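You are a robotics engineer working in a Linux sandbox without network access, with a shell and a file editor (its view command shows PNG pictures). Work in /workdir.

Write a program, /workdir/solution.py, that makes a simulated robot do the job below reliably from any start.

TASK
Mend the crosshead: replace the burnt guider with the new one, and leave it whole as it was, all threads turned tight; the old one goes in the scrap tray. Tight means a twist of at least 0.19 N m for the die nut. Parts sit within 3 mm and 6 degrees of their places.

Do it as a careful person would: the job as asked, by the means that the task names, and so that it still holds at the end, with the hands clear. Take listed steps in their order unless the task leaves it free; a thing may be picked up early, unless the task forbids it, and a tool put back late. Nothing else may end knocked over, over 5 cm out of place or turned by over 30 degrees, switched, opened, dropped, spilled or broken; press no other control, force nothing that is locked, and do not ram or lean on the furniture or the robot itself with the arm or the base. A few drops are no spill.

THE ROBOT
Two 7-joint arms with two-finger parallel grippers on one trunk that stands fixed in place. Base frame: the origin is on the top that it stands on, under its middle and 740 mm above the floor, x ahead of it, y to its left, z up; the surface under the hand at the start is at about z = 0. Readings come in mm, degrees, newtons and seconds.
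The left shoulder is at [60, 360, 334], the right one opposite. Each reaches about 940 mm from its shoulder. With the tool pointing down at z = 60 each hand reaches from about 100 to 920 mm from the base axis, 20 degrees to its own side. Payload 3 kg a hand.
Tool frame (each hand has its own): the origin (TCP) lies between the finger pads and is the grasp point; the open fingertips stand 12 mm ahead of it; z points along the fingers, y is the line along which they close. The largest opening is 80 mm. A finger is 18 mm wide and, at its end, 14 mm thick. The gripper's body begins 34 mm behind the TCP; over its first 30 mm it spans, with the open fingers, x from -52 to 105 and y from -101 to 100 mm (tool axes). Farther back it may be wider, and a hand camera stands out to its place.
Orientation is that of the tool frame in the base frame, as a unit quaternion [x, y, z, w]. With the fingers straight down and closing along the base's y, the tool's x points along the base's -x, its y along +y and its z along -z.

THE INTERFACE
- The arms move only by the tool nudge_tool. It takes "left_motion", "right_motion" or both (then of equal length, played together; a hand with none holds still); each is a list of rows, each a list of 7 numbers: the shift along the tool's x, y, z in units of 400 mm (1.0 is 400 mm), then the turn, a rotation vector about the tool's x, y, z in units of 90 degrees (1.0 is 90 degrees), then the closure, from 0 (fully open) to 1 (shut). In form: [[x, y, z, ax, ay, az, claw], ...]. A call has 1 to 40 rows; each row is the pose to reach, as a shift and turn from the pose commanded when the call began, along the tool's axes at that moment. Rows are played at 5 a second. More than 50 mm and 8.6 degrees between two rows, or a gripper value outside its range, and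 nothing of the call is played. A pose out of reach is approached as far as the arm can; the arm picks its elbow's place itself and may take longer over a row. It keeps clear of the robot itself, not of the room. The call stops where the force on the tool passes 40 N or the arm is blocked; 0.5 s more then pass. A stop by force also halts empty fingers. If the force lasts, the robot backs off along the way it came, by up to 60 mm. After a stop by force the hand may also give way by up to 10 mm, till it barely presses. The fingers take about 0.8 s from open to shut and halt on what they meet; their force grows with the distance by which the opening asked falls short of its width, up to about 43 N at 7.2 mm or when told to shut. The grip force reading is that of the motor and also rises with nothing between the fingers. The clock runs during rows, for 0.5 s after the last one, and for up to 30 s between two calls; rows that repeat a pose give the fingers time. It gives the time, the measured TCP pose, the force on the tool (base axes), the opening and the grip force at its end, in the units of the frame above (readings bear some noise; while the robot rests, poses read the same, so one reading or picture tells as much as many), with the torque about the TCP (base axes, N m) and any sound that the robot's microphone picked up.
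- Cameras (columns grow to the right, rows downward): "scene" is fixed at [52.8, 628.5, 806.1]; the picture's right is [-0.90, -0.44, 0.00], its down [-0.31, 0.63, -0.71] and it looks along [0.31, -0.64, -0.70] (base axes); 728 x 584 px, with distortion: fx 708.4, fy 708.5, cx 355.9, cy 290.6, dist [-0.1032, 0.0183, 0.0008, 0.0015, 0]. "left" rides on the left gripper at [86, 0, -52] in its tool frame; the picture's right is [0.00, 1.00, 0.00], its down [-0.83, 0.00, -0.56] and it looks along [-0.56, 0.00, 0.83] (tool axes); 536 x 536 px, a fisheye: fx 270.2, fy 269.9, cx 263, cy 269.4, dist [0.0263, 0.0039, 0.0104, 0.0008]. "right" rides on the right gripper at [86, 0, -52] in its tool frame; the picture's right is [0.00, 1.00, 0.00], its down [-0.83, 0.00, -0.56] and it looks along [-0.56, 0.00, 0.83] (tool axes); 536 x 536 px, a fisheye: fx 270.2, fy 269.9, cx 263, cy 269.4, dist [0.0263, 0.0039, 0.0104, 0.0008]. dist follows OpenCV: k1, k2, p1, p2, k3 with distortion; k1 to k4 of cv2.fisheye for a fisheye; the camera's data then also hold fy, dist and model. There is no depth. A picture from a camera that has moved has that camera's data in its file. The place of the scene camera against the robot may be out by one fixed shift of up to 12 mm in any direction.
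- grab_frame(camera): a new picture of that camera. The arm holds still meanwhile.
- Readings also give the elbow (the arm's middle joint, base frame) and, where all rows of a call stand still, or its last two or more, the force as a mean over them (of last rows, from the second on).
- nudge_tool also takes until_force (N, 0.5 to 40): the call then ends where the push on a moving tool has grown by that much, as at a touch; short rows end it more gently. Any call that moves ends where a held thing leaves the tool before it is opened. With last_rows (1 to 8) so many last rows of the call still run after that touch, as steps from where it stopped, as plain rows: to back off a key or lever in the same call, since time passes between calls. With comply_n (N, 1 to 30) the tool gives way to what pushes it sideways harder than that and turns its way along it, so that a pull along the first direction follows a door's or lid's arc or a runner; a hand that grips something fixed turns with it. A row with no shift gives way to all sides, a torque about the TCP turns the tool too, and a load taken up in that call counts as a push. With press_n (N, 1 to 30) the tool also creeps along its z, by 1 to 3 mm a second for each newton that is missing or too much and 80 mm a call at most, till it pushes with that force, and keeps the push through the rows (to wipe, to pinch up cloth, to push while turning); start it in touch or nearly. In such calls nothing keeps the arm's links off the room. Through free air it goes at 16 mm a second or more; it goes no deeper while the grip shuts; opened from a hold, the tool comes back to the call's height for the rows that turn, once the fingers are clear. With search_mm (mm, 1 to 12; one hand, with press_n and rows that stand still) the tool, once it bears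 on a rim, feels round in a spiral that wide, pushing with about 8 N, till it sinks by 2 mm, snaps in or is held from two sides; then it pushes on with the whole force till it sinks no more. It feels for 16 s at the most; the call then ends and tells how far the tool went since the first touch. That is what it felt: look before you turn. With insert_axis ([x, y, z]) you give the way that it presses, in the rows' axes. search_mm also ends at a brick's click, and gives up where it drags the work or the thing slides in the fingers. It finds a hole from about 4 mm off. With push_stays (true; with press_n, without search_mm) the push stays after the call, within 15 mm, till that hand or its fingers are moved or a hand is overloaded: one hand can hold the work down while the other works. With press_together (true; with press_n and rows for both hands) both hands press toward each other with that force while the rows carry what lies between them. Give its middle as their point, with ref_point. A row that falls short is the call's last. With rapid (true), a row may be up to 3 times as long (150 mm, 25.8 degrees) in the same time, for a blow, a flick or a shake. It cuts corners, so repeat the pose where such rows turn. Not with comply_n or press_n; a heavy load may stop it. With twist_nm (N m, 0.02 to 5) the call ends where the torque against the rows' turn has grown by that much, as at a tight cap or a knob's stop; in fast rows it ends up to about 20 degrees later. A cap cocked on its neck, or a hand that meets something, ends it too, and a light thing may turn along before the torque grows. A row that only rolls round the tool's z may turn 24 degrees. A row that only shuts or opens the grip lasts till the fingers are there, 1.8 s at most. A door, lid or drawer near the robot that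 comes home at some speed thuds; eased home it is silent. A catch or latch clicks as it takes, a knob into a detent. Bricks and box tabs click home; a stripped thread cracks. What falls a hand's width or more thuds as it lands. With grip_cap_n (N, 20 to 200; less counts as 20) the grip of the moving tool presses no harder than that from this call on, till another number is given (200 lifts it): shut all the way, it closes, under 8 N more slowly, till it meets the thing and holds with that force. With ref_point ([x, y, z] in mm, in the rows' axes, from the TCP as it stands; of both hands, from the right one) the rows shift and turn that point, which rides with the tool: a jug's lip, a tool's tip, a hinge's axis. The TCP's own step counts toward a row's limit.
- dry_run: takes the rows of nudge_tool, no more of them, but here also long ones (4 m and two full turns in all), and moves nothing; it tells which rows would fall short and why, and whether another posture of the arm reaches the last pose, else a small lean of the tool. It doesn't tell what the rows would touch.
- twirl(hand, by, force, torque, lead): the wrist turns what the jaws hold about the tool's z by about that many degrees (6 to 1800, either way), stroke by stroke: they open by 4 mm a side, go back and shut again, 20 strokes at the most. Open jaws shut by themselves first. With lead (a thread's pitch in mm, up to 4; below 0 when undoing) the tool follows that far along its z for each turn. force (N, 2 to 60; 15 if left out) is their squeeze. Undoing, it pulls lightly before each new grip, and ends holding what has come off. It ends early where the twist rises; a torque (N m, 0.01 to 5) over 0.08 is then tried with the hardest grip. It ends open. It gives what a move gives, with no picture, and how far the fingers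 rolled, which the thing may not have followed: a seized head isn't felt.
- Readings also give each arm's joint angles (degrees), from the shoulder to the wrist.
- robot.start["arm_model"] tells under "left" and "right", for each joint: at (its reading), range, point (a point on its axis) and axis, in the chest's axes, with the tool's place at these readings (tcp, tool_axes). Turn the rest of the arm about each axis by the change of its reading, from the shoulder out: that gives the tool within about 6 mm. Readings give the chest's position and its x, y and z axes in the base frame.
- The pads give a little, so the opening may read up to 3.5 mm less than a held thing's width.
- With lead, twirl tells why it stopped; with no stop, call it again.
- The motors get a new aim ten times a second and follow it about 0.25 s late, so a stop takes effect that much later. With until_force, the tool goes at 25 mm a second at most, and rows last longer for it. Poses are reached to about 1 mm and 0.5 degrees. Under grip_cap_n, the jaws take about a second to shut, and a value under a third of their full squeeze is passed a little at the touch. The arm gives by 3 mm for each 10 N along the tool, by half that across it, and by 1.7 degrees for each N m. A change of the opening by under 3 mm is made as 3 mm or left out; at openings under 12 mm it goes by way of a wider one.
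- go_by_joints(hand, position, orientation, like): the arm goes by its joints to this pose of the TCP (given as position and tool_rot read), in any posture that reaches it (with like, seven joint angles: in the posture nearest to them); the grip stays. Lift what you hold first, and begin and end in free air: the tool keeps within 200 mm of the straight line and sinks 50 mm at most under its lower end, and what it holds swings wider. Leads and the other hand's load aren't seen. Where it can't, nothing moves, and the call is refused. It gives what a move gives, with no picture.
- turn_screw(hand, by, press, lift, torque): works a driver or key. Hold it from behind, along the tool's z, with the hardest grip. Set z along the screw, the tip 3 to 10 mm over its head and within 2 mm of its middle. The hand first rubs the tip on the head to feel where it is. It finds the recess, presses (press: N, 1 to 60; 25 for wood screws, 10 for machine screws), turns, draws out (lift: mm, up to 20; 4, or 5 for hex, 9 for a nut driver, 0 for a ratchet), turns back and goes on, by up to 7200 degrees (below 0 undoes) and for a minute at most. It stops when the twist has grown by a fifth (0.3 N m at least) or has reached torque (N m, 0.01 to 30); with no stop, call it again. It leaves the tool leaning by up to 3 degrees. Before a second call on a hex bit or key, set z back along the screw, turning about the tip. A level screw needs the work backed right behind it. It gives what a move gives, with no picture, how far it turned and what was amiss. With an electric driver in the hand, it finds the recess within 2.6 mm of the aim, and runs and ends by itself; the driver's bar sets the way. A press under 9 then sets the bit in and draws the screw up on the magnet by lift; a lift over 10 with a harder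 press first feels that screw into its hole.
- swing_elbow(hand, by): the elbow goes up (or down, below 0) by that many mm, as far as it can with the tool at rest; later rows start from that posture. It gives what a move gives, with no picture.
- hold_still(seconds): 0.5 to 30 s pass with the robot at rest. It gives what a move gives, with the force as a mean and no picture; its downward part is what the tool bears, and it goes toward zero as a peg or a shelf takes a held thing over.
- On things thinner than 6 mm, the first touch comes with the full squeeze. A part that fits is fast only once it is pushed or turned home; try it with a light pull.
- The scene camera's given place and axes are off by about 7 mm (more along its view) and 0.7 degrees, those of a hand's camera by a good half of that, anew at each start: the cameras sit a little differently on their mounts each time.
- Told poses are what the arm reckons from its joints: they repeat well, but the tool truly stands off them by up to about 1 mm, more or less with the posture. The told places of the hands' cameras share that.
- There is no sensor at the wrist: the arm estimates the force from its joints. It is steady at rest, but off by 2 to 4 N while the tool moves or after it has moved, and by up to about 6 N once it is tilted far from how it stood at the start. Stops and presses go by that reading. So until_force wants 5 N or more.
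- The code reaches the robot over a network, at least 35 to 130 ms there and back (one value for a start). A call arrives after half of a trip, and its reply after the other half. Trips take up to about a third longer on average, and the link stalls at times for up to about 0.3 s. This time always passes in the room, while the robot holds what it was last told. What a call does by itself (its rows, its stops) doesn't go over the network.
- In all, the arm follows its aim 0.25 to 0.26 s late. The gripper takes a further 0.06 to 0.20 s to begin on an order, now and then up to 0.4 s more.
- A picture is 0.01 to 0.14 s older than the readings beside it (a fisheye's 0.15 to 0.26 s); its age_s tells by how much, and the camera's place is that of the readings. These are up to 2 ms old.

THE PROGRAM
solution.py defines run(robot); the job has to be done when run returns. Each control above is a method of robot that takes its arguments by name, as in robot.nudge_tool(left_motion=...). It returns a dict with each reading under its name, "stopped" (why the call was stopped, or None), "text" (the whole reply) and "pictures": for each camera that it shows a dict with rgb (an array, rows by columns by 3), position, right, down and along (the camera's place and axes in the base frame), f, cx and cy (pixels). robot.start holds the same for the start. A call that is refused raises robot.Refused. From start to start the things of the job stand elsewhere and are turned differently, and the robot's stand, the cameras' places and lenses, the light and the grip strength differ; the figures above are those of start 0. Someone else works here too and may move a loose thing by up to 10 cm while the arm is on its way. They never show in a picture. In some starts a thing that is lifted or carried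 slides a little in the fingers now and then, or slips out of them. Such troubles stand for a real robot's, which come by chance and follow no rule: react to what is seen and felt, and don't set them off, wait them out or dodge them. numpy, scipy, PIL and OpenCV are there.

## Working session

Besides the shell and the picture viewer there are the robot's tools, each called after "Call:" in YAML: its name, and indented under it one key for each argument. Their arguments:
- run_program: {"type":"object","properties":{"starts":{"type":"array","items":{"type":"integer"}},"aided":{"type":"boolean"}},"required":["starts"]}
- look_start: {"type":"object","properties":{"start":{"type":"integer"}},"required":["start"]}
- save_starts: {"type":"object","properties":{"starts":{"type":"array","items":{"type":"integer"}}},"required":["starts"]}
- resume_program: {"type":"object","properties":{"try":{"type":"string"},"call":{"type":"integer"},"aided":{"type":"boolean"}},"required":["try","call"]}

Start 0 reads:
t: 0.0
left_position: [367.3, 394.1, 417.5]
left_tool_rot: [-0.001, 1.0, -0.001, 0.0]
left_contact_force: [0.0, 0.0, 0.0]
left_moment: [0.0, 0.0, 0.0]
left_grip_width: 80.1
left_finger_force: 0.1
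left_joint angles: [-3.4, -46.3, -2.3, 146.6, -1.6, 79.8, -4.6]
left_elbow: [-110.9, 353.0, 611.9]
right_position: [483.6, 41.5, 366.5]
right_tool_rot: [0.001, 1.0, 0.0, 0.0]
right_contact_force: [0.0, 0.0, 0.0]
right_moment: [0.0, 0.0, 0.0]
right_grip_width: 80.1
right_finger_force: 0.0
right_joint angles: [38.6, 4.9, 5.1, 107.3, -0.5, 67.8, 43.9]
right_elbow: [140.1, -286.2, 641.9]
chest position: [0.1, 0.2, 333.9]
chest axes: [[1.0, -0.0004, 0.0], [0.0004, 1.0, 0.0], [0.0, 0.0, 1.0]]
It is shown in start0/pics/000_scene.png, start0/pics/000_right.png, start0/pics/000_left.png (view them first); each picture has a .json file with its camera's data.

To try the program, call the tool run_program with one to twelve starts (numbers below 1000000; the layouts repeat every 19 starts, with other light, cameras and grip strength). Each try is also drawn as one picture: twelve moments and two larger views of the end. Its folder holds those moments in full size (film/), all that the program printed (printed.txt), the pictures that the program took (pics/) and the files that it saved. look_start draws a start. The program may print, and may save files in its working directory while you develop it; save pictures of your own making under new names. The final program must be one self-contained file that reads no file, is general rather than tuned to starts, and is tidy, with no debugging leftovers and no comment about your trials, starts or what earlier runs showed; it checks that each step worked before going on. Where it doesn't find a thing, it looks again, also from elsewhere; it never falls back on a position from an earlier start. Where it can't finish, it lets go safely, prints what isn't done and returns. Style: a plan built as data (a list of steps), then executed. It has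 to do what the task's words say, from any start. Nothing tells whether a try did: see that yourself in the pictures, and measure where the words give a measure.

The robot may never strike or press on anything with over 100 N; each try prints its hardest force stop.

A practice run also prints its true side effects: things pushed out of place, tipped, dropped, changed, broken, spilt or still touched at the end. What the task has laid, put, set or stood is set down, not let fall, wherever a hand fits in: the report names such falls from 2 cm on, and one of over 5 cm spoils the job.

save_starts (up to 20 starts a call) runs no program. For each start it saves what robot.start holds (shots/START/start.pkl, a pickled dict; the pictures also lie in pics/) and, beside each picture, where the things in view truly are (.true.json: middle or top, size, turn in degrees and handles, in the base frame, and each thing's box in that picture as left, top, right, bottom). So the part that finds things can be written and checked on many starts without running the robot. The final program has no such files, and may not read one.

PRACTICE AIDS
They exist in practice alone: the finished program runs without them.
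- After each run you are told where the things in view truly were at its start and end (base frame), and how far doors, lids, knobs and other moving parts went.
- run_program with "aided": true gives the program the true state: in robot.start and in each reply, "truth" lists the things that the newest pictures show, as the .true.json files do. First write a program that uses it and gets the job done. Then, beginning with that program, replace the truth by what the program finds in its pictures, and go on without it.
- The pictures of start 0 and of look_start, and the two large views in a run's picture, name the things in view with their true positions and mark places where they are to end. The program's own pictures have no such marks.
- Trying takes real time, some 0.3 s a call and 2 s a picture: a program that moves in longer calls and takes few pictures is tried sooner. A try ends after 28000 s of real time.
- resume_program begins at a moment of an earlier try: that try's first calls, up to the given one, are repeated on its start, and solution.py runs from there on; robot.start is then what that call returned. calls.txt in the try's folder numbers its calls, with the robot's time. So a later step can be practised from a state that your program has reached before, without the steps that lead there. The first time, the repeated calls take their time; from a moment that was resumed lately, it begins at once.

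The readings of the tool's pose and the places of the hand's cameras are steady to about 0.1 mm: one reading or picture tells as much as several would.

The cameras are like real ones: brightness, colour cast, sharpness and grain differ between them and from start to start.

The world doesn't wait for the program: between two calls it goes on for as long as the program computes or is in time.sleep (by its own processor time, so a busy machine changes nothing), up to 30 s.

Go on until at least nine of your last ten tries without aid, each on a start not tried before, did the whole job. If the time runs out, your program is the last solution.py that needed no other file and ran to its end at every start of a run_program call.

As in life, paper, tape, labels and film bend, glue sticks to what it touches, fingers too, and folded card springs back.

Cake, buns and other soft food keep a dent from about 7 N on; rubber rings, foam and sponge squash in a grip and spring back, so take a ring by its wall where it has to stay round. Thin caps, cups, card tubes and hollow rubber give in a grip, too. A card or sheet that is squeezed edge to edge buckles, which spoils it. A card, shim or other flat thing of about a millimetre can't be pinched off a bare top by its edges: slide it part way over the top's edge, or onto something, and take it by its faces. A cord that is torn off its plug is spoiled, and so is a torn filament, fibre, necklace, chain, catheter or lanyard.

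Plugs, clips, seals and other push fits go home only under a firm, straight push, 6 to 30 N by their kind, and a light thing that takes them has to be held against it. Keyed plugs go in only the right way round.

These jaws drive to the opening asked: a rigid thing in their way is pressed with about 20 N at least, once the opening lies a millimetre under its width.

```bash
cd /workdir; ls -laR . | head -50; cat start0/pics/*.json; nproc; free -g; python3 -c "import cv2, scipy, numpy; print(cv2.__version__, scipy.__version__, numpy.__version__)"
```

```text
.:
total 16
drwxr-xr-x  4 agent agent 4096 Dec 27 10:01 .
drwxr-xr-x 22 root  root  4096 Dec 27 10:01 ..
drwxr-xr-x  2 agent agent 4096 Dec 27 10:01 pics
drwxr-xr-x  3 agent agent 4096 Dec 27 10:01 start0

./pics:
total 8
drwxr-xr-x 2 agent agent 4096 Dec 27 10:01 .
drwxr-xr-x 4 agent agent 4096 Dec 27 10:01 ..

./start0:
total 12
drwxr-xr-x 3 agent agent 4096 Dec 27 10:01 .
drwxr-xr-x 4 agent agent 4096 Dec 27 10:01 ..
drwxr-xr-x 2 agent agent 4096 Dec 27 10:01 pics

./start0/pics:
total 1256
drwxr-xr-x 2 agent agent   4096 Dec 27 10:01 .
drwxr-xr-x 3 agent agent   4096 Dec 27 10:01 ..
-rw-r--r-- 1 agent agent    267 Jan  1  1970 000_left.json
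-rw-r--r-- 1 agent agent 389418 Jan  1  1970 000_left.png
-rw-r--r-- 1 agent agent    267 Jan  1  1970 000_right.json
-rw-r--r-- 1 agent agent 385947 Jan  1  1970 000_right.png
-rw-r--r-- 1 agent agent    273 Jan  1  1970 000_scene.json
-rw-r--r-- 1 agent agent 480340 Jan  1  1970 000_scene.png
{"position": [280.3, 393.6, 469.2], "right": [-0.0017, 1.0, -0.0014], "down": [0.827, 0.0022, 0.5623], "along": [0.5623, -0.0002, -0.827], "f": 270.2, "cx": 263.0, "cy": 269.4, "fy": 269.9, "dist": [0.0263, 0.0039, 0.0104, 0.0008], "model": "fisheye", "age_s": 0.248}{"position": [397.6, 41.0, 417.9], "right": [0.001, 1.0, -0.0004], "down": [0.8271, -0.0006, 0.5621], "along": [0.5621, -0.0009, -0.8271], "f": 270.2, "cx": 263.0, "cy": 269.4, "fy": 269.9, "dist": [0.0263, 0.0039, 0.0104, 0.0008], "model": "fisheye", "age_s": 0.218}{"position": [52.8, 628.5, 806.1], "right": [-0.8969, -0.4422, 0.0], "down": [-0.3114, 0.6317, -0.7099], "along": [0.3139, -0.6367, -0.7043], "f": 708.4, "cx": 355.9, "cy": 290.6, "fy": 708.5, "dist": [-0.1032, 0.0183, 0.0008, 0.0015, 0], "model": "radial", "age_s": 0.092}2
               total        used        free      shared  buff/cache   available
Mem:               3           0           3           0           0           3
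Swap:              0           0           0
4.12.0 1.16.1 2.3.5
```

View /workdir/start0/pics/000_scene.png

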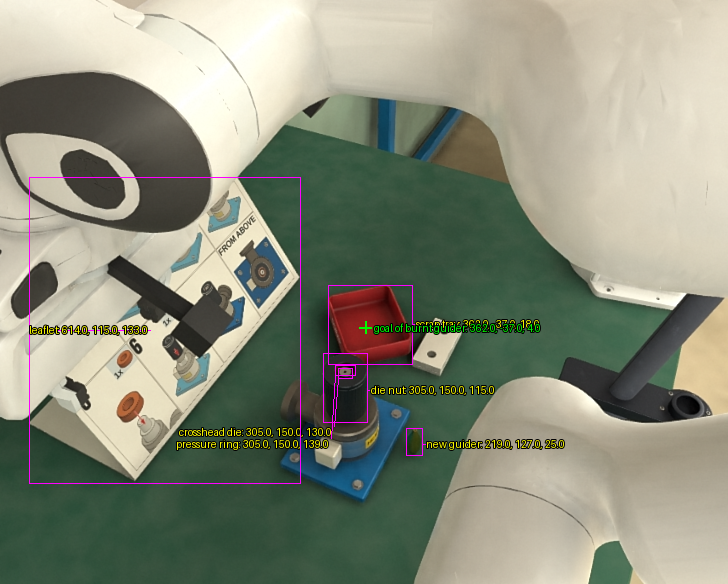

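View /workdir/start0/pics/000_right.png

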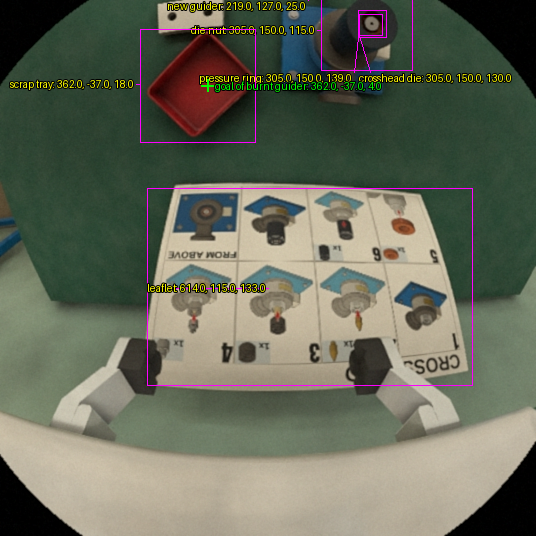

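View /workdir/start0/pics/000_left.png

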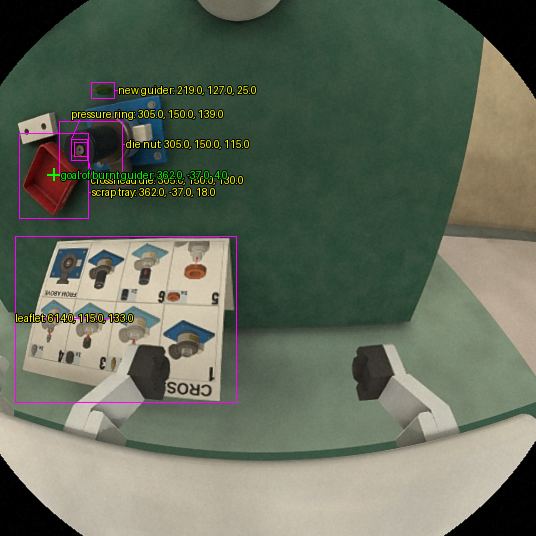

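Call:
save_starts:
  starts: [0,1,2,3,4,5,6,7,8,9,10,11,12,13,14,15,16,17,18]

```text
shots/0: start.pkl, pics/000_scene.true.json, pics/000_right.true.json, pics/000_left.true.json
shots/1: start.pkl, pics/000_scene.true.json, pics/000_right.true.json, pics/000_left.true.json
shots/2: start.pkl, pics/000_scene.true.json, pics/000_right.true.json, pics/000_left.true.json
shots/3: start.pkl, pics/000_scene.true.json, pics/000_right.true.json, pics/000_left.true.json
shots/4: start.pkl, pics/000_scene.true.json, pics/000_right.true.json, pics/000_left.true.json
shots/5: start.pkl, pics/000_scene.true.json, pics/000_right.true.json, pics/000_left.true.json
shots/6: start.pkl, pics/000_scene.true.json, pics/000_right.true.json, pics/000_left.true.json
shots/7: start.pkl, pics/000_scene.true.json, pics/000_right.true.json, pics/000_left.true.json
shots/8: start.pkl, pics/000_scene.true.json, pics/000_right.true.json, pics/000_left.true.json
shots/9: start.pkl, pics/000_scene.true.json, pics/000_right.true.json, pics/000_left.true.json
shots/10: start.pkl, pics/000_scene.true.json, pics/000_right.true.json, pics/000_left.true.json
shots/11: start.pkl, pics/000_scene.true.json, pics/000_right.true.json, pics/000_left.true.json
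shots/12: start.pkl, pics/000_scene.true.json, pics/000_right.true.json, pics/000_left.true.json
shots/13: start.pkl, pics/000_scene.true.json, pics/000_right.true.json, pics/000_left.true.json
shots/14: start.pkl, pics/000_scene.true.json, pics/000_right.true.json, pics/000_left.true.json
shots/15: start.pkl, pics/000_scene.true.json, pics/000_right.true.json, pics/000_left.true.json
shots/16: start.pkl, pics/000_scene.true.json, pics/000_right.true.json, pics/000_left.true.json
shots/17: start.pkl, pics/000_scene.true.json, pics/000_right.true.json, pics/000_left.true.json
shots/18: start.pkl, pics/000_scene.true.json, pics/000_right.true.json, pics/000_left.true.json
```

```bash
cd /workdir; ls shots/0 shots/0/pics; cat shots/0/pics/*.true.json; python3 -c "
import pickle
s=pickle.load(open('shots/0/start.pkl','rb'))
for k,v in s.items():
    if k=='pictures':
        for c,p in v.items(): print(c,{a:(b.shape if a=='rgb' else b) for a,b in p.items()})
    else: print(k,repr(v))
"
```

```text
shots/0:
pics
start.pkl

shots/0/pics:
000_left.json
000_left.png
000_left.true.json
000_right.json
000_right.png
000_right.true.json
000_scene.json
000_scene.png
000_scene.true.json
{"time_s": 0.0, "things": [{"name": "new guider", "centre": [219.0, 127.0, 25.0], "size": [18.0, 18.0, 50.0], "yaw": 142.0, "tilt": 0, "foot_top_z": [0.0, 50.0], "box": [91, 82, 114, 98]}, {"name": "crosshead die", "centre": [305.0, 150.0, 130.0], "size": [26.0, 26.0, 34.0], "yaw": -90.0, "tilt": 0, "foot_top_z": [113.0, 147.0], "box": [74, 142, 87, 156]}, {"name": "pressure ring", "centre": [305.0, 150.0, 139.0], "size": [38.0, 38.0, 11.0], "yaw": -90.0, "tilt": 0, "foot_top_z": [133.0, 144.0], "box": [71, 139, 87, 160]}, {"name": "die nut", "centre": [305.0, 150.0, 115.0], "size": [52.0, 52.0, 72.0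], "yaw": -90.0, "tilt": 0, "foot_top_z": [79.0, 151.0], "box": [59, 121, 122, 173]}, {"name": "scrap", "top": [362.0, -37.0, 4.0], "size": [114.0, 94.0], "yaw": 131.0}, {"name": "leaflet", "centre": [614.0, 115.0, 133.0], "size": [420.0, 193.0, 265.0], "yaw": -91.0, "tilt": 0, "foot_top_z": [0.0, 265.0], "box": [15, 236, 236, 402]}, {"name": "scrap tray", "centre": [362.0, -37.0, 18.0], "size": [120.0, 100.0, 35.0], "yaw": 131.0, "tilt": 0, "foot_top_z": [0.0, 35.0], "box": [19, 133, 88, 218]}]}{"time_s": 0.0, "things": [{"name": "new guider", "centre": [219.0, 127.0, 25.0], "size": [18.0, 18.0, 50.0], "yaw": 142.0, "tilt": 0, "foot_top_z": [0.0, 50.0], "box": [312, -24, 333, -2]}, {"name": "crosshead die", "centre": [305.0, 150.0, 130.0], "size": [26.0, 26.0, 34.0], "yaw": -90.0, "tilt": 0, "foot_top_z": [113.0, 147.0], "box": [359, 14, 382, 35]}, {"name": "pressure ring", "centre": [305.0, 150.0, 139.0], "size": [38.0, 38.0, 11.0], "yaw": -90.0, "tilt": 0, "foot_top_z": [133.0, 144.0], "box": [358, 10, 386, 37]}, {"name": "die nut", "centre": [305.0, 150.0, 115.0], "size": [52.0, 52.0, 72.0], "yaw": -90.0, "tilt": 0, "foot_top_z": [79.0, 151.0], "box": [321, -10, 412, 70]}, {"name": "scrap", "top": [362.0, -37.0, 4.0], "size": [114.0, 94.0], "yaw": 131.0}, {"name": "leaflet", "centre": [614.0, 115.0, 133.0], "size": [420.0, 193.0, 265.0], "yaw": -91.0, "tilt": 0, "foot_top_z": [0.0, 265.0], "box": [147, 188, 472, 385]}, {"name": "scrap tray", "centre": [362.0, -37.0, 18.0], "size": [120.0, 100.0, 35.0], "yaw": 131.0, "tilt": 0, "foot_top_z": [0.0, 35.0], "box": [140, 29, 255, 142]}]}{"time_s": 0.0, "things": [{"name": "new guider", "centre": [219.0, 127.0, 25.0], "size": [18.0, 18.0, 50.0], "yaw": 142.0, "tilt": 0, "foot_top_z": [0.0, 50.0], "box": [406, 428, 422, 455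]}, {"name": "crosshead die", "centre": [305.0, 150.0, 130.0], "size": [26.0, 26.0, 34.0], "yaw": -90.0, "tilt": 0, "foot_top_z": [113.0, 147.0], "box": [338, 368, 352, 378]}, {"name": "pressure ring", "centre": [305.0, 150.0, 139.0], "size": [38.0, 38.0, 11.0], "yaw": -90.0, "tilt": 0, "foot_top_z": [133.0, 144.0], "box": [335, 365, 355, 375]}, {"name": "die nut", "centre": [305.0, 150.0, 115.0], "size": [52.0, 52.0, 72.0], "yaw": -90.0, "tilt": 0, "foot_top_z": [79.0, 151.0], "box": [323, 353, 367, 422]}, {"name": "scrap", "top": [362.0, -37.0, 4.0], "size": [114.0, 94.0], "yaw": 131.0}, {"name": "leaflet", "centre": [614.0, 115.0, 133.0], "size": [420.0, 193.0, 265.0], "yaw": -91.0, "tilt": 0, "foot_top_z": [0.0, 265.0], "box": [29, 177, 300, 483]}, {"name": "scrap tray", "centre": [362.0, -37.0, 18.0], "size": [120.0, 100.0, 35.0], "yaw": 131.0, "tilt": 0, "foot_top_z": [0.0, 35.0], "box": [328, 285, 412, 364]}]}stopped None
text 't: 0.0\nleft_position: [367.3, 394.1, 417.5]\nleft_tool_rot: [-0.001, 1.0, -0.001, 0.0]\nleft_contact_force: [0.0, 0.0, 0.0]\nleft_moment: [0.0, 0.0, 0.0]\nleft_grip_width: 80.1\nleft_finger_force: 0.1\nleft_joint angles: [-3.4, -46.3, -2.3, 146.6, -1.6, 79.8, -4.6]\nleft_elbow: [-110.9, 353.0, 611.9]\nright_position: [483.6, 41.5, 366.5]\nright_tool_rot: [0.001, 1.0, 0.0, 0.0]\nright_contact_force: [0.0, 0.0, 0.0]\nright_moment: [0.0, 0.0, 0.0]\nright_grip_width: 80.1\nright_finger_force: 0.0\nright_joint angles: [38.6, 4.9, 5.1, 107.3, -0.5, 67.8, 43.9]\nright_elbow: [140.1, -286.2, 641.9]\nchest position: [0.1, 0.2, 333.9]\nchest axes: [[1.0, -0.0004, 0.0], [0.0004, 1.0, 0.0], [0.0, 0.0, 1.0]]'
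t 0.0
left_position [367.3, 394.1, 417.5]
left_tool_rot [-0.001, 1.0, -0.001, 0.0]
left_contact_force [0.0, 0.0, 0.0]
left_moment [0.0, 0.0, 0.0]
left_grip_width 80.1
left_finger_force 0.1
left_joint angles [-3.4, -46.3, -2.3, 146.6, -1.6, 79.8, -4.6]
left_elbow [-110.9, 353.0, 611.9]
right_position [483.6, 41.5, 366.5]
right_tool_rot [0.001, 1.0, 0.0, 0.0]
right_contact_force [0.0, 0.0, 0.0]
right_moment [0.0, 0.0, 0.0]
right_grip_width 80.1
right_finger_force 0.0
right_joint angles [38.6, 4.9, 5.1, 107.3, -0.5, 67.8, 43.9]
right_elbow [140.1, -286.2, 641.9]
chest position [0.1, 0.2, 333.9]
chest axes [[1.0, -0.0004, 0.0], [0.0004, 1.0, 0.0], [0.0, 0.0, 1.0]]
scene {'position': array([ 52.8, 628.5, 806.1]), 'right': array([-0.8969, -0.4422,  0.    ]), 'down': array([-0.3114,  0.6317, -0.7099]), 'along': array([ 0.3139, -0.6367, -0.7043]), 'f': 708.4, 'cx': 355.9, 'cy': 290.6, 'fy': 708.5, 'dist': array([-0.1032,  0.0183,  0.0008,  0.0015,  0.    ]), 'model': 'radial', 'age_s': 0.092, 'rgb': (584, 728, 3)}
right {'position': array([397.6,  41. , 417.9]), 'right': array([ 1.e-03,  1.e+00, -4.e-04]), 'down': array([ 8.271e-01, -6.000e-04,  5.621e-01]), 'along': array([ 0.5621, -0.0009, -0.8271]), 'f': 270.2, 'cx': 263.0, 'cy': 269.4, 'fy': 269.9, 'dist': array([0.0263, 0.0039, 0.0104, 0.0008]), 'model': 'fisheye', 'age_s': 0.218, 'rgb': (536, 536, 3)}
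left {'position': array([280.3, 393.6, 469.2]), 'right': array([-0.0017,  1.    , -0.0014]), 'down': array([0.827 , 0.0022, 0.5623]), 'along': array([ 5.623e-01, -2.000e-04, -8.270e-01]), 'f': 270.2, 'cx': 263.0, 'cy': 269.4, 'fy': 269.9, 'dist': array([0.0263, 0.0039, 0.0104, 0.0008]), 'model': 'fisheye', 'age_s': 0.248, 'rgb': (536, 536, 3)}
arm_model {'left': {'at': [-3.35, -46.34, -2.3, 146.57, -1.63, 79.77, -4.55], 'range': [[-164.0, 164.0], [-99.0, 99.0], [-164.0, 164.0], [6.0, 174.0], [-164.0, 164.0], [-33.0, 179.0], [-209.0, 119.0]], 'point': [[60.0, 360.0, 0.0], [60.0, 360.0, 0.0], [-168.2, 346.6, 218.2], [-111.6, 353.3, 277.8], [279.5, 387.4, 290.6], [279.5, 387.4, 290.6], [367.2, 394.5, 183.6]], 'axis': [[0.0, 0.0, -1.0], [-0.0585, 0.9983, 0.0], [0.7222, 0.0423, -0.6904], [-0.0861, 0.9959, -0.029], [-0.9808, -0.0796, 0.178], [-0.0811, 0.9967, -0.0009], [0.0002, 0.001, 1.0]], 'slides': [False, False, False, False, False, False, False], 'tcp': [367.1, 394.4, 83.6], 'tool_axes': [[-1.0, -0.0017, 0.0002], [-0.0017, 1.0, -0.001], [-0.0002, -0.001, -1.0]]}, 'right': {'at': [38.57, 4.89, 5.1, 107.29, -0.47, 67.85, 43.89], 'range': [[-164.0, 164.0], [-99.0, 99.0], [-164.0, 164.0], [6.0, 174.0], [-164.0, 164.0], [-33.0, 179.0], [-209.0, 119.0]], 'point': [[60.0, -360.0, 0.0], [60.0, -360.0, 0.0], [81.0, -343.2, 314.9], [140.5, -286.4, 307.9], [420.0, -19.1, 239.5], [420.0, -19.1, 239.5], [483.4, 41.9, 132.5]], 'axis': [[0.0, 0.0, 1.0], [-0.6235, 0.7818, 0.0], [0.0666, 0.0531, 0.9964], [-0.6903, 0.7235, 0.0076], [0.6681, 0.6414, -0.3771], [-0.6926, 0.7214, -0.0001], [0.0, -0.0001, -1.0]], 'slides': [False, False, False, False, False, False, False], 'tcp': [483.4, 41.8, 32.5], 'tool_axes': [[-1.0, 0.0009, 0.0], [0.0009, 1.0, -0.0001], [0.0, -0.0001, -1.0]]}}
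```

```bash
cd /workdir; python3 -c "
import cv2, numpy as np
for cam in ['scene','left','right']:
    ims=[cv2.resize(cv2.imread(f'shots/{i}/pics/000_{cam}.png'),(400,321 if cam=='scene' else 400),interpolation=cv2.INTER_AREA) for i in range(19)]
    for i,m in enumerate(ims): cv2.putText(m,str(i),(5,25),0,0.9,(0,255,255),2)
    ims.append(ims[0]*0)
    cv2.imwrite(f'pics/all_{cam}.png',np.vstack([np.hstack(ims[r*5:r*5+5]) for r in range(4)]))
"
```

```text
(no output)
```

View /workdir/pics/all_scene.png

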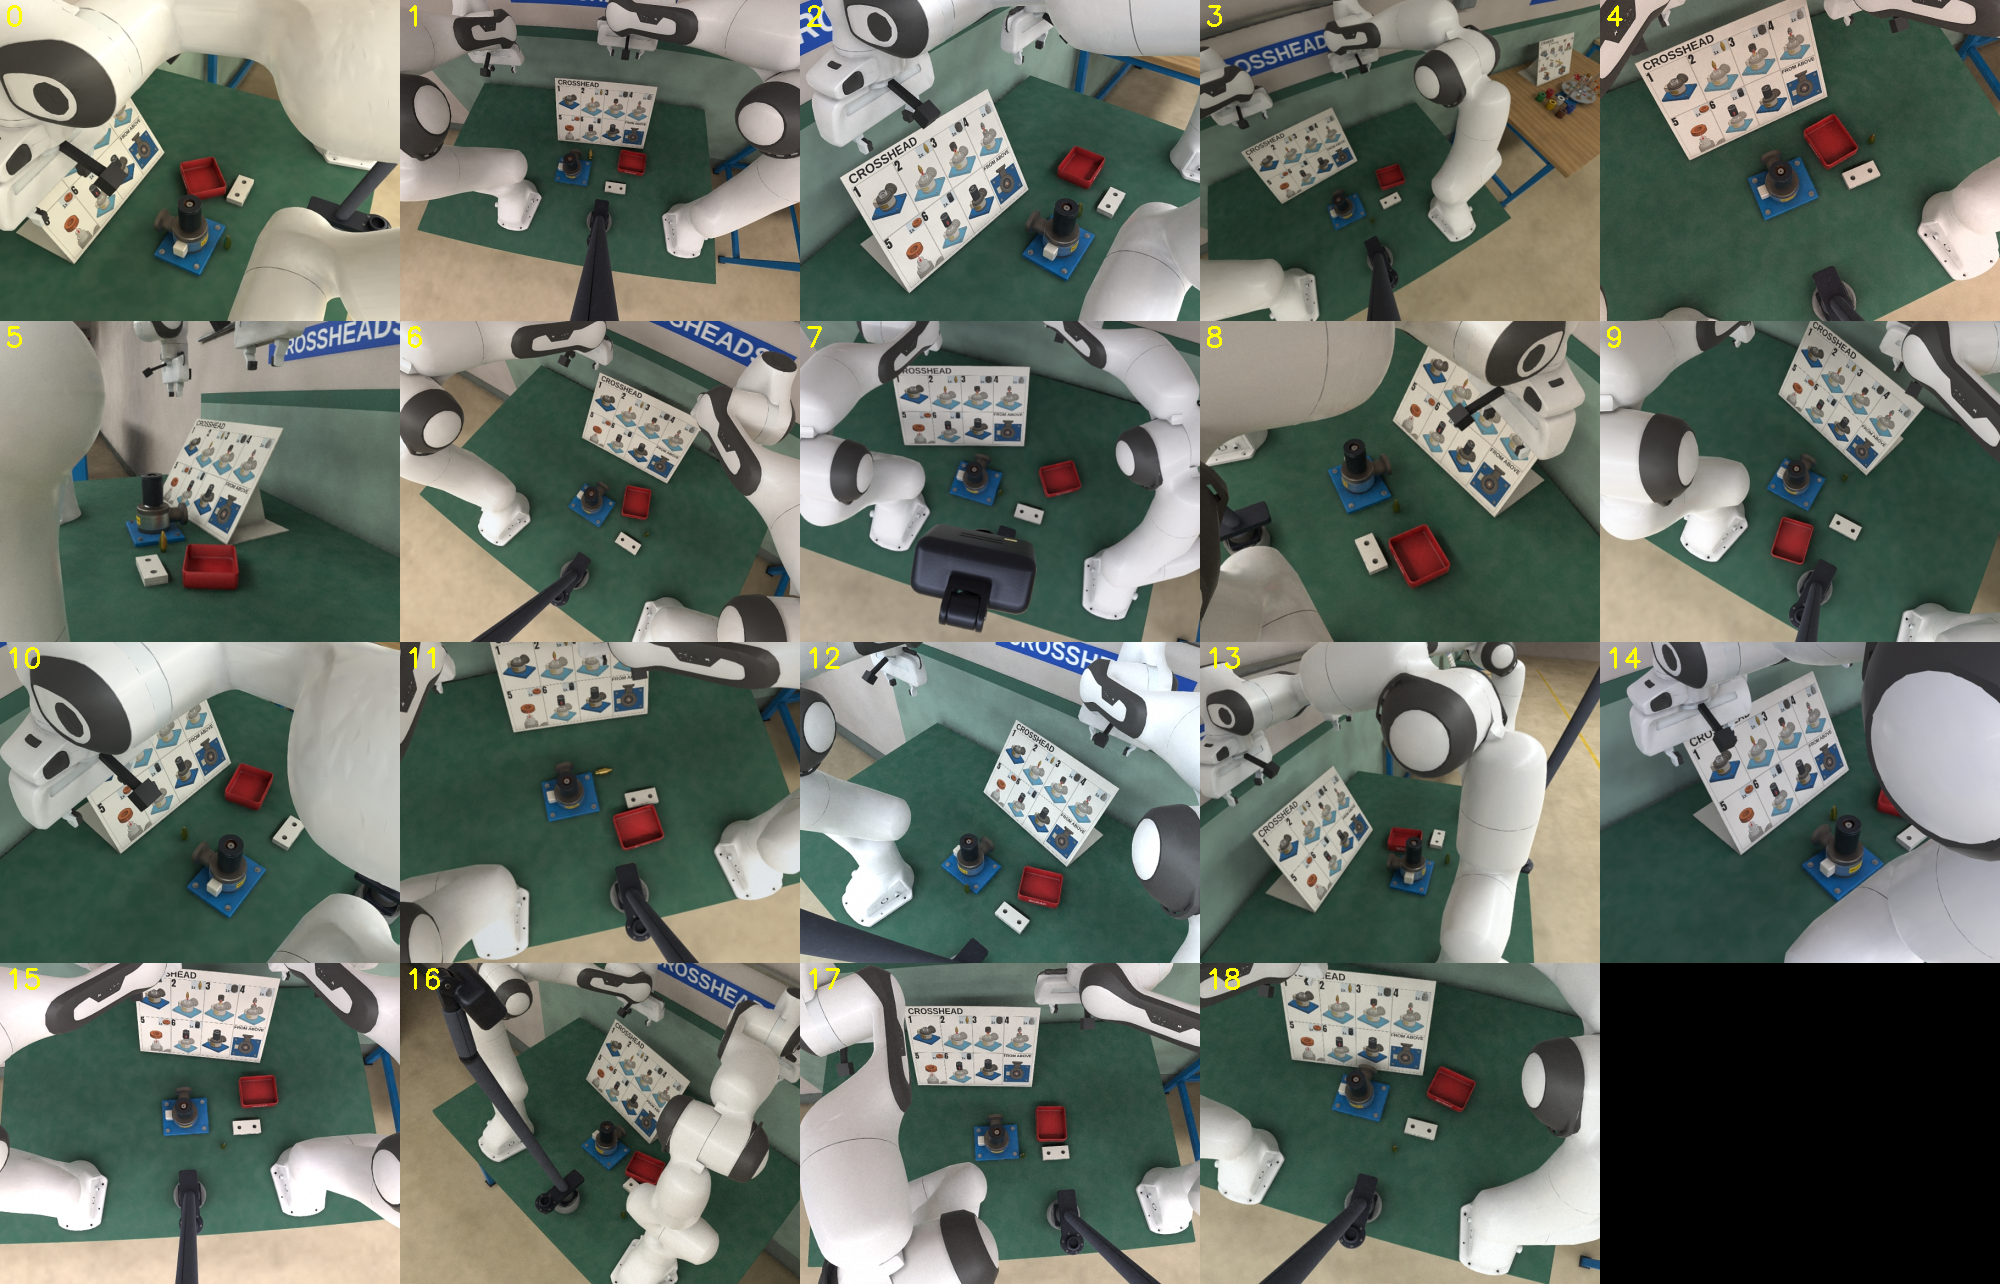

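View /workdir/pics/all_right.png

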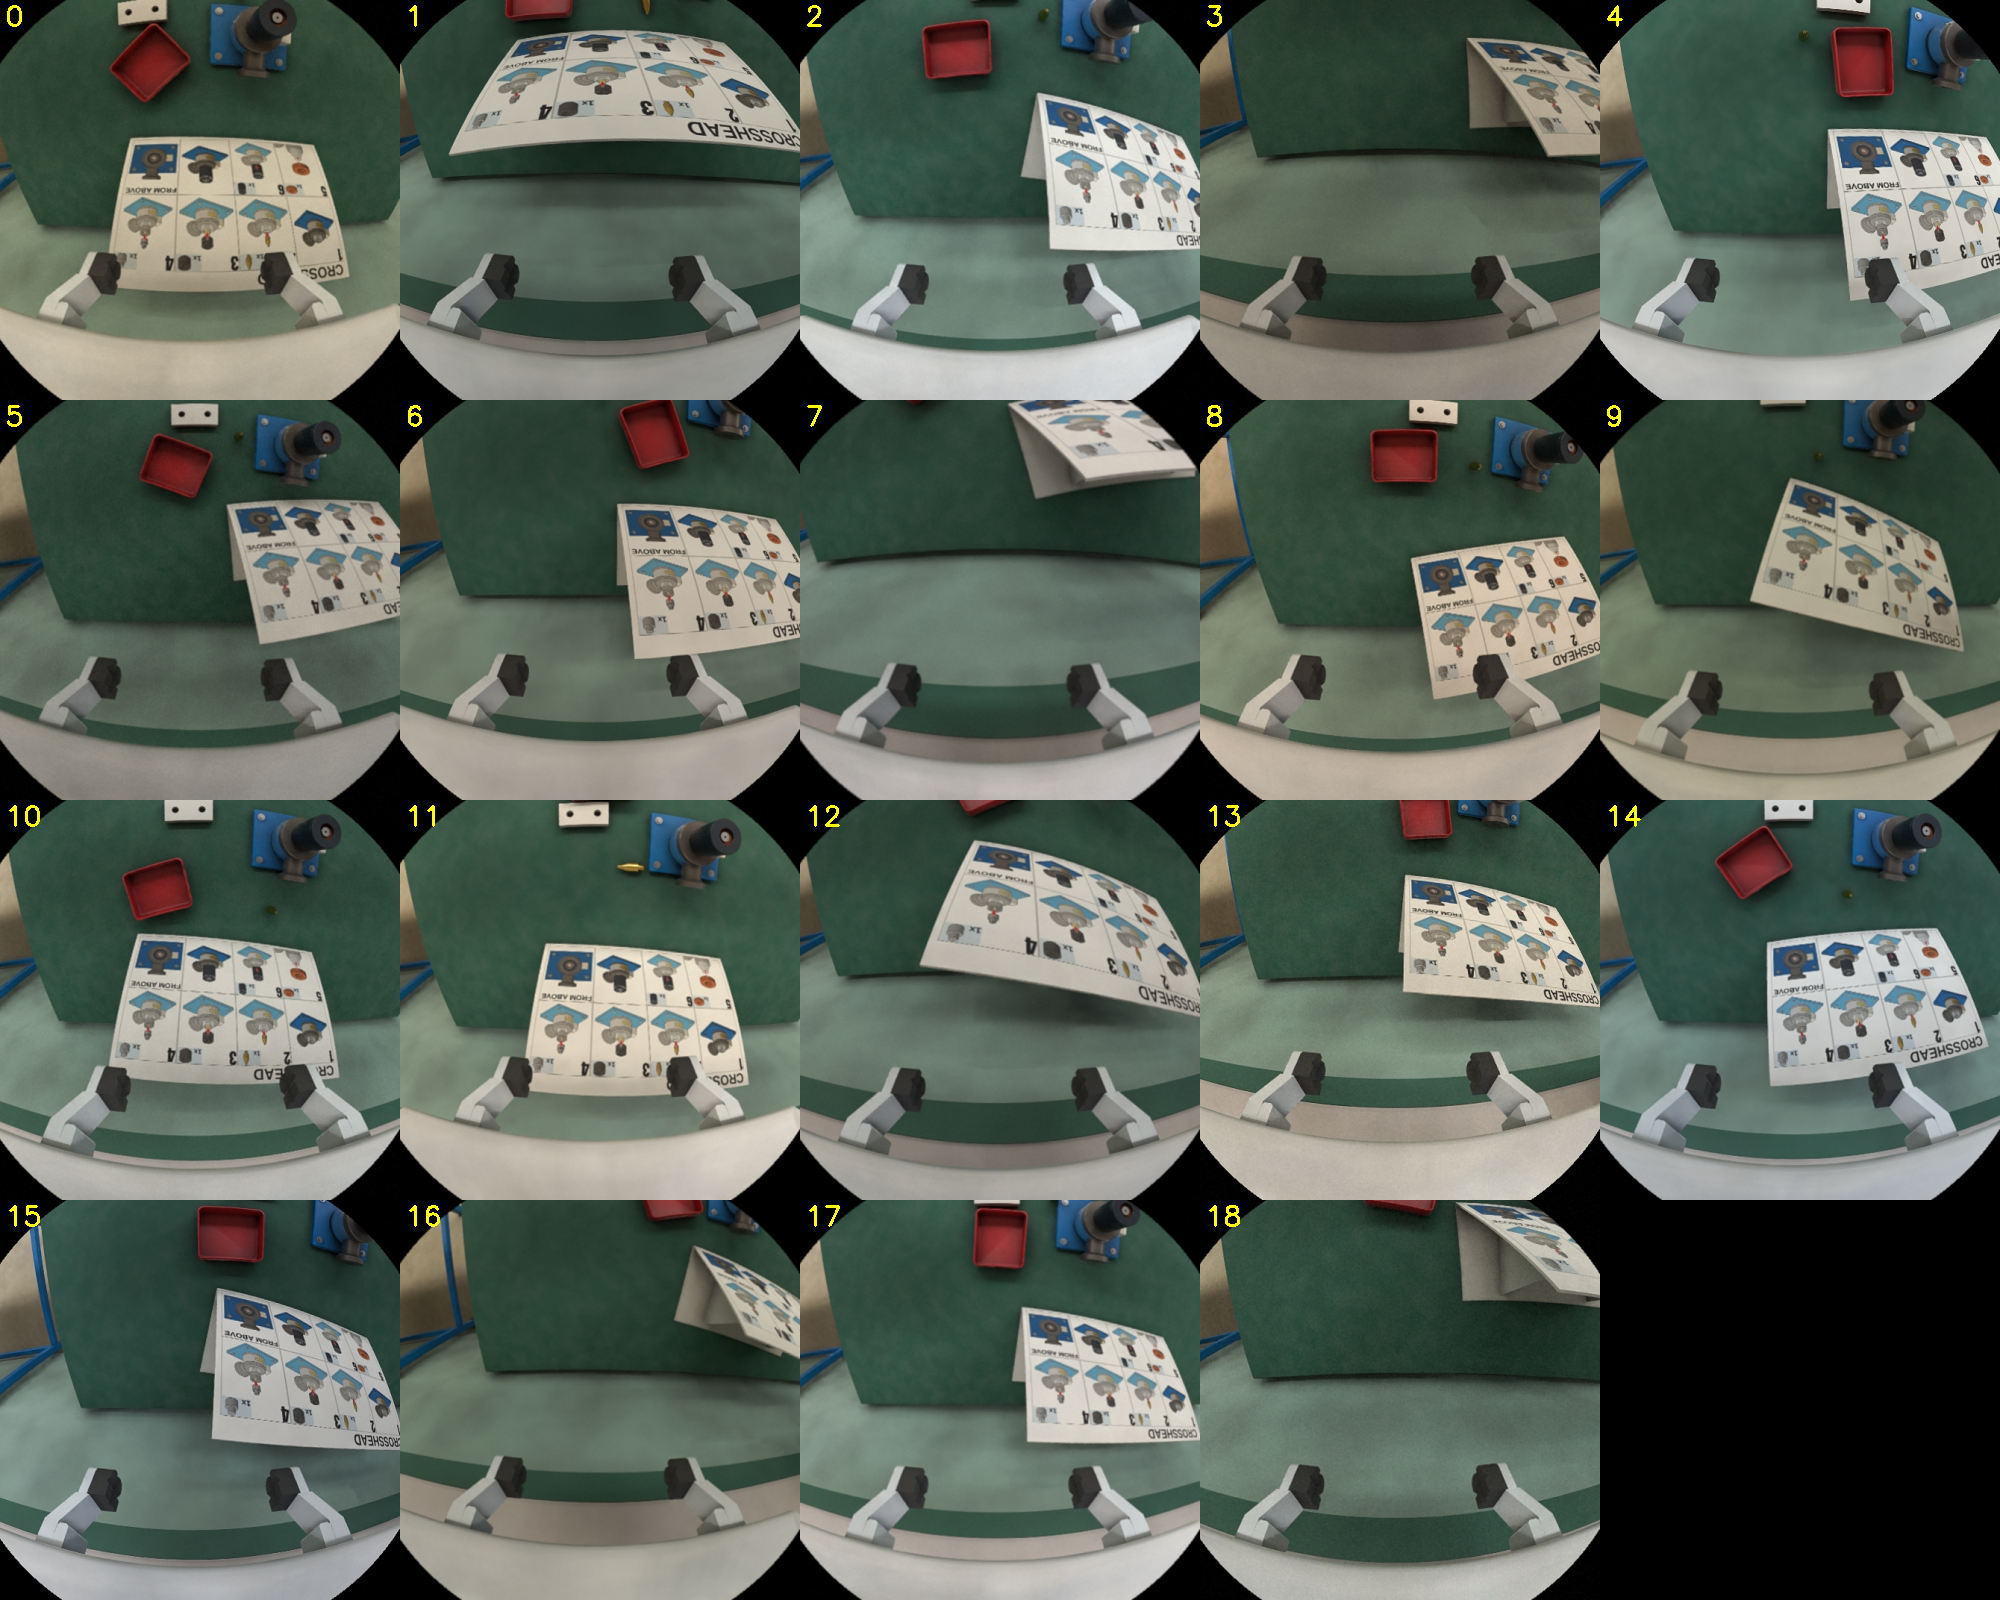

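```bash
cd /workdir; python3 -c "
import json,pickle
for i in range(19):
    d={}
    for c in ['scene','left','right']:
        for t in json.load(open(f'shots/{i}/pics/000_{c}.true.json'))['things']: d[t['name']]=t
    s=pickle.load(open(f'shots/{i}/start.pkl','rb'))
    print(i, s['left_position'], s['right_position'], s['chest position'], s['pictures']['scene']['position'])
    for n,t in d.items():
        if n!='scrap': print('    ',n,t.get('centre'),t['size'],t['yaw'],t.get('foot_top_z'))
"
```

```text
0 [367.3, 394.1, 417.5] [483.6, 41.5, 366.5] [0.1, 0.2, 333.9] [ 52.8 628.5 806.1]
     new guider [219.0, 127.0, 25.0] [18.0, 18.0, 50.0] 142.0 [0.0, 50.0]
     crosshead die [305.0, 150.0, 130.0] [26.0, 26.0, 34.0] -90.0 [113.0, 147.0]
     pressure ring [305.0, 150.0, 139.0] [38.0, 38.0, 11.0] -90.0 [133.0, 144.0]
     die nut [305.0, 150.0, 115.0] [52.0, 52.0, 72.0] -90.0 [79.0, 151.0]
     leaflet [614.0, 115.0, 133.0] [420.0, 193.0, 265.0] -91.0 [0.0, 265.0]
     scrap tray [362.0, -37.0, 18.0] [120.0, 100.0, 35.0] 131.0 [0.0, 35.0]
1 [465.9, 454.6, 327.8] [546.9, -6.0, 380.9] [-0.0, -0.1, 333.8] [-94.4  10.5 870.6]
     new guider [302.0, 85.0, 9.0] [18.0, 18.0, 50.0] -82.0 [-2.0, 19.0]
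     crosshead die [205.0, 150.0, 130.0] [26.0, 26.0, 34.0] -90.0 [113.0, 147.0]
     pressure ring [205.0, 150.0, 139.0] [38.0, 38.0, 11.0] -90.0 [133.0, 144.0]
     die nut [205.0, 150.0, 115.0] [52.0, 52.0, 72.0] -90.0 [79.0, 151.0]
     leaflet [459.0, 51.0, 133.0] [420.0, 193.0, 265.0] -88.0 [0.0, 265.0]
2 [481.7, 390.3, 418.7] [482.8, -47.9, 366.7] [0.0, -0.1, 334.1] [ 62.4 692.9 804.9]
     new guider [260.0, 37.0, 25.0] [18.0, 18.0, 50.0] -115.0 [0.0, 50.0]
     crosshead die [255.0, 150.0, 130.0] [26.0, 26.0, 34.0] -90.0 [113.0, 147.0]
     pressure ring [255.0, 150.0, 139.0] [38.0, 38.0, 11.0] -90.0 [133.0, 144.0]
     die nut [255.0, 150.0, 115.0] [52.0, 52.0, 72.0] -90.0 [79.0, 151.0]
     leaflet [535.0, 230.0, 133.0] [420.0, 193.0, 265.0] -97.0 [0.0, 265.0]
     scrap tray [328.0, -117.0, 18.0] [120.0, 100.0, 35.0] -88.0 [0.0, 35.0]
3 [611.1, 227.2, 362.3] [660.0, -231.2, 377.7] [0.0, 0.1, 334.0] [-89.9 -37.7 881.8]
     new guider [155.0, -38.0, 25.0] [18.0, 18.0, 50.0] 104.0 [0.0, 50.0]
     crosshead die [255.0, 50.0, 130.0] [26.0, 26.0, 34.0] -90.0 [113.0, 147.0]
     pressure ring [255.0, 50.0, 139.0] [38.0, 38.0, 11.0] -90.0 [133.0, 144.0]
     die nut [255.0, 50.0, 115.0] [52.0, 52.0, 72.0] -90.0 [79.0, 151.0]
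     leaflet [552.0, 125.0, 133.0] [420.0, 193.0, 265.0] -83.0 [0.0, 265.0]
4 [572.3, 155.1, 417.2] [489.5, -282.5, 338.5] [-0.1, -0.0, 334.1] [ 40.3  74.6 978.6]
     new guider [329.0, -267.0, 25.0] [18.0, 18.0, 50.0] -64.0 [0.0, 50.0]
     crosshead die [305.0, 0.0, 130.0] [26.0, 26.0, 34.0] -90.0 [113.0, 147.0]
     pressure ring [305.0, 0.0, 139.0] [38.0, 38.0, 11.0] -90.0 [133.0, 144.0]
     die nut [305.0, 0.0, 115.0] [52.0, 52.0, 72.0] -90.0 [79.0, 151.0]
     scrap tray [369.0, -164.0, 18.0] [120.0, 100.0, 35.0] -172.0 [0.0, 35.0]
     leaflet [584.0, -3.0, 133.0] [420.0, 193.0, 265.0] -86.0 [0.0, 265.0]
5 [461.4, 488.2, 348.5] [482.5, -49.2, 401.1] [0.2, -0.1, 334.0] [ 129.7 -644.4  337.9]
     new guider [301.0, 36.0, 25.0] [18.0, 18.0, 50.0] -127.0 [0.0, 50.0]
     crosshead die [305.0, 150.0, 130.0] [26.0, 26.0, 34.0] -90.0 [113.0, 147.0]
     pressure ring [305.0, 150.0, 139.0] [38.0, 38.0, 11.0] -90.0 [133.0, 144.0]
     die nut [305.0, 150.0, 115.0] [52.0, 52.0, 72.0] -90.0 [79.0, 151.0]
     leaflet [509.0, 241.0, 133.0] [420.0, 193.0, 265.0] -81.0 [0.0, 265.0]
     scrap tray [364.0, -88.0, 18.0] [120.0, 100.0, 35.0] -112.0 [0.0, 35.0]
6 [559.3, 332.8, 380.4] [545.5, -148.5, 371.3] [0.1, -0.0, 333.9] [ 53.3 -75.8 996.8]
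     new guider [270.0, -140.0, 25.0] [18.0, 18.0, 50.0] 21.0 [0.0, 50.0]
     crosshead die [255.0, 100.0, 130.0] [26.0, 26.0, 34.0] -90.0 [113.0, 147.0]
     pressure ring [255.0, 100.0, 139.0] [38.0, 38.0, 11.0] -90.0 [133.0, 144.0]
     die nut [255.0, 100.0, 115.0] [52.0, 52.0, 72.0] -90.0 [79.0, 151.0]
     leaflet [591.0, 107.0, 133.0] [420.0, 193.0, 265.0] -87.0 [0.0, 265.0]
     scrap tray [358.0, -43.0, 18.0] [120.0, 100.0, 35.0] -158.0 [0.0, 35.0]
7 [437.6, 411.7, 346.3] [620.1, 10.2, 363.9] [-0.3, -0.2, 334.0] [-144.9  -21.3 1281.4]
     new guider [193.0, 61.0, 25.0] [18.0, 18.0, 50.0] 117.0 [0.0, 50.0]
     crosshead die [205.0, 150.0, 130.0] [26.0, 26.0, 34.0] -90.0 [113.0, 147.0]
     pressure ring [205.0, 150.0, 139.0] [38.0, 38.0, 11.0] -90.0 [133.0, 144.0]
     die nut [205.0, 150.0, 115.0] [52.0, 52.0, 72.0] -90.0 [79.0, 151.0]
     leaflet [416.0, 261.0, 133.0] [420.0, 193.0, 265.0] -73.0 [0.0, 265.0]
8 [550.6, 211.3, 420.1] [478.2, -218.4, 383.6] [0.1, -0.1, 334.0] [ 131.5 -539.3  838. ]
     new guider [358.0, -66.0, 25.0] [18.0, 18.0, 50.0] -134.0 [0.0, 50.0]
     crosshead die [305.0, 50.0, 130.0] [26.0, 26.0, 34.0] -90.0 [113.0, 147.0]
     pressure ring [305.0, 50.0, 139.0] [38.0, 38.0, 11.0] -90.0 [133.0, 144.0]
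     die nut [305.0, 50.0, 115.0] [52.0, 52.0, 72.0] -90.0 [79.0, 151.0]
     leaflet [620.0, 38.0, 133.0] [420.0, 193.0, 265.0] -78.0 [0.0, 265.0]
     scrap tray [349.0, -205.0, 18.0] [120.0, 100.0, 35.0] -89.0 [0.0, 35.0]
9 [425.3, 520.1, 336.2] [484.5, 26.4, 426.2] [-0.0, -0.1, 333.8] [ -42.4   65.2 1043.6]
     new guider [343.0, 72.0, 25.0] [18.0, 18.0, 50.0] -161.0 [0.0, 50.0]
     crosshead die [255.0, 200.0, 130.0] [26.0, 26.0, 34.0] -90.0 [113.0, 147.0]
     pressure ring [255.0, 200.0, 139.0] [38.0, 38.0, 11.0] -90.0 [133.0, 144.0]
     die nut [255.0, 200.0, 115.0] [52.0, 52.0, 72.0] -90.0 [79.0, 151.0]
     leaflet [545.0, 186.0, 133.0] [420.0, 193.0, 265.0] -107.0 [0.0, 265.0]
10 [407.8, 343.9, 412.3] [484.3, -31.5, 395.1] [-0.0, -0.1, 334.0] [102.9 528.2 818.5]
     new guider [453.0, 121.0, 25.0] [18.0, 18.0, 50.0] 0.0 [0.0, 50.0]
     crosshead die [305.0, 150.0, 130.0] [26.0, 26.0, 34.0] -90.0 [113.0, 147.0]
     pressure ring [305.0, 150.0, 139.0] [38.0, 38.0, 11.0] -90.0 [133.0, 144.0]
     die nut [305.0, 150.0, 115.0] [52.0, 52.0, 72.0] -90.0 [79.0, 151.0]
     leaflet [626.0, 35.0, 133.0] [420.0, 193.0, 265.0] -95.0 [0.0, 265.0]
     scrap tray [415.0, -111.0, 18.0] [120.0, 100.0, 35.0] 102.0 [0.0, 35.0]
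11 [470.5, 362.7, 396.2] [479.4, -74.8, 369.4] [-0.1, 0.1, 334.0] [   3.7   86.9 1024.5]
     new guider [359.0, -11.0, 9.0] [18.0, 18.0, 50.0] 1.0 [-4.0, 21.0]
     crosshead die [305.0, 100.0, 130.0] [26.0, 26.0, 34.0] -90.0 [113.0, 147.0]
     pressure ring [305.0, 100.0, 139.0] [38.0, 38.0, 11.0] -90.0 [133.0, 144.0]
     die nut [305.0, 100.0, 115.0] [52.0, 52.0, 72.0] -90.0 [79.0, 151.0]
     leaflet [629.0, 16.0, 133.0] [420.0, 193.0, 265.0] -93.0 [0.0, 265.0]
12 [391.6, 564.2, 435.7] [613.1, 7.6, 376.9] [0.1, 0.0, 334.0] [ -93.5 -151.9  900.6]
     new guider [186.0, 153.0, 25.0] [18.0, 18.0, 50.0] 48.0 [0.0, 50.0]
     crosshead die [255.0, 200.0, 130.0] [26.0, 26.0, 34.0] -90.0 [113.0, 147.0]
     pressure ring [255.0, 200.0, 139.0] [38.0, 38.0, 11.0] -90.0 [133.0, 144.0]
     die nut [255.0, 200.0, 115.0] [52.0, 52.0, 72.0] -90.0 [79.0, 151.0]
     leaflet [579.0, 154.0, 133.0] [420.0, 193.0, 265.0] -100.0 [0.0, 265.0]
13 [626.2, 264.4, 404.2] [563.0, -158.4, 435.1] [0.1, 0.0, 333.9] [112.5 730.5 773.1]
     new guider [151.0, -37.0, 25.0] [18.0, 18.0, 50.0] 126.0 [0.0, 50.0]
     crosshead die [255.0, 50.0, 130.0] [26.0, 26.0, 34.0] -90.0 [113.0, 147.0]
     pressure ring [255.0, 50.0, 139.0] [38.0, 38.0, 11.0] -90.0 [133.0, 144.0]
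     die nut [255.0, 50.0, 115.0] [52.0, 52.0, 72.0] -90.0 [79.0, 151.0]
     leaflet [579.0, 65.0, 133.0] [420.0, 193.0, 265.0] -94.0 [0.0, 265.0]
14 [479.8, 356.4, 344.9] [483.2, -40.5, 393.7] [-0.0, 0.1, 334.1] [-25.1 566.3 747.2]
     new guider [427.0, 66.0, 25.0] [18.0, 18.0, 50.0] -155.0 [0.0, 50.0]
     crosshead die [305.0, 150.0, 130.0] [26.0, 26.0, 34.0] -90.0 [113.0, 147.0]
     pressure ring [305.0, 150.0, 139.0] [38.0, 38.0, 11.0] -90.0 [133.0, 144.0]
     die nut [305.0, 150.0, 115.0] [52.0, 52.0, 72.0] -90.0 [79.0, 151.0]
     leaflet [605.0, 119.0, 133.0] [420.0, 193.0, 265.0] -82.0 [0.0, 265.0]
     scrap tray [364.0, -118.0, 18.0] [120.0, 100.0, 35.0] -60.0 [0.0, 35.0]
15 [525.8, 80.1, 367.8] [502.9, -315.1, 382.3] [0.1, 0.1, 334.0] [  28.7  -28.2 1016.9]
     new guider [146.0, -116.0, 25.0] [18.0, 18.0, 50.0] -142.0 [0.0, 50.0]
     crosshead die [255.0, 0.0, 130.0] [26.0, 26.0, 34.0] -90.0 [113.0, 147.0]
     pressure ring [255.0, 0.0, 139.0] [38.0, 38.0, 11.0] -90.0 [133.0, 144.0]
     die nut [255.0, 0.0, 115.0] [52.0, 52.0, 72.0] -90.0 [79.0, 151.0]
     leaflet [560.0, -79.0, 133.0] [420.0, 193.0, 265.0] -100.0 [0.0, 265.0]
     scrap tray [322.0, -249.0, 18.0] [120.0, 100.0, 35.0] -89.0 [0.0, 35.0]
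16 [583.1, 217.8, 358.7] [585.1, -273.2, 435.1] [-0.1, -0.0, 333.8] [-340.6 -483.5 1274.4]
     new guider [99.0, -186.0, 25.0] [18.0, 18.0, 50.0] 130.0 [0.0, 50.0]
     crosshead die [255.0, 50.0, 130.0] [26.0, 26.0, 34.0] -90.0 [113.0, 147.0]
     pressure ring [255.0, 50.0, 139.0] [38.0, 38.0, 11.0] -90.0 [133.0, 144.0]
     die nut [255.0, 50.0, 115.0] [52.0, 52.0, 72.0] -90.0 [79.0, 151.0]
     leaflet [516.0, 142.0, 133.0] [420.0, 193.0, 265.0] -98.0 [0.0, 265.0]
17 [403.1, 500.3, 435.2] [485.3, 1.0, 421.2] [-0.1, 0.1, 333.9] [  43.3  213.1 1034.9]
     new guider [201.0, 114.0, 25.0] [18.0, 18.0, 50.0] -10.0 [0.0, 50.0]
     crosshead die [255.0, 200.0, 130.0] [26.0, 26.0, 34.0] -90.0 [113.0, 147.0]
     pressure ring [255.0, 200.0, 139.0] [38.0, 38.0, 11.0] -90.0 [133.0, 144.0]
     die nut [255.0, 200.0, 115.0] [52.0, 52.0, 72.0] -90.0 [79.0, 151.0]
     leaflet [568.0, 259.0, 133.0] [420.0, 193.0, 265.0] -94.0 [0.0, 265.0]
     scrap tray [307.0, 7.0, 18.0] [120.0, 100.0, 35.0] -3.0 [0.0, 35.0]
18 [450.0, 287.8, 331.0] [667.7, -169.9, 355.6] [-0.0, 0.1, 334.1] [ -25.2  -93.1 1016.9]
     new guider [174.0, -41.0, 25.0] [18.0, 18.0, 50.0] 30.0 [0.0, 50.0]
     crosshead die [305.0, 100.0, 130.0] [26.0, 26.0, 34.0] -90.0 [113.0, 147.0]
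     pressure ring [305.0, 100.0, 139.0] [38.0, 38.0, 11.0] -90.0 [133.0, 144.0]
     die nut [305.0, 100.0, 115.0] [52.0, 52.0, 72.0] -90.0 [79.0, 151.0]
     leaflet [494.0, 157.0, 133.0] [420.0, 193.0, 265.0] -83.0 [0.0, 265.0]
     scrap tray [397.0, -158.0, 18.0] [120.0, 100.0, 35.0] -102.0 [0.0, 35.0]
```

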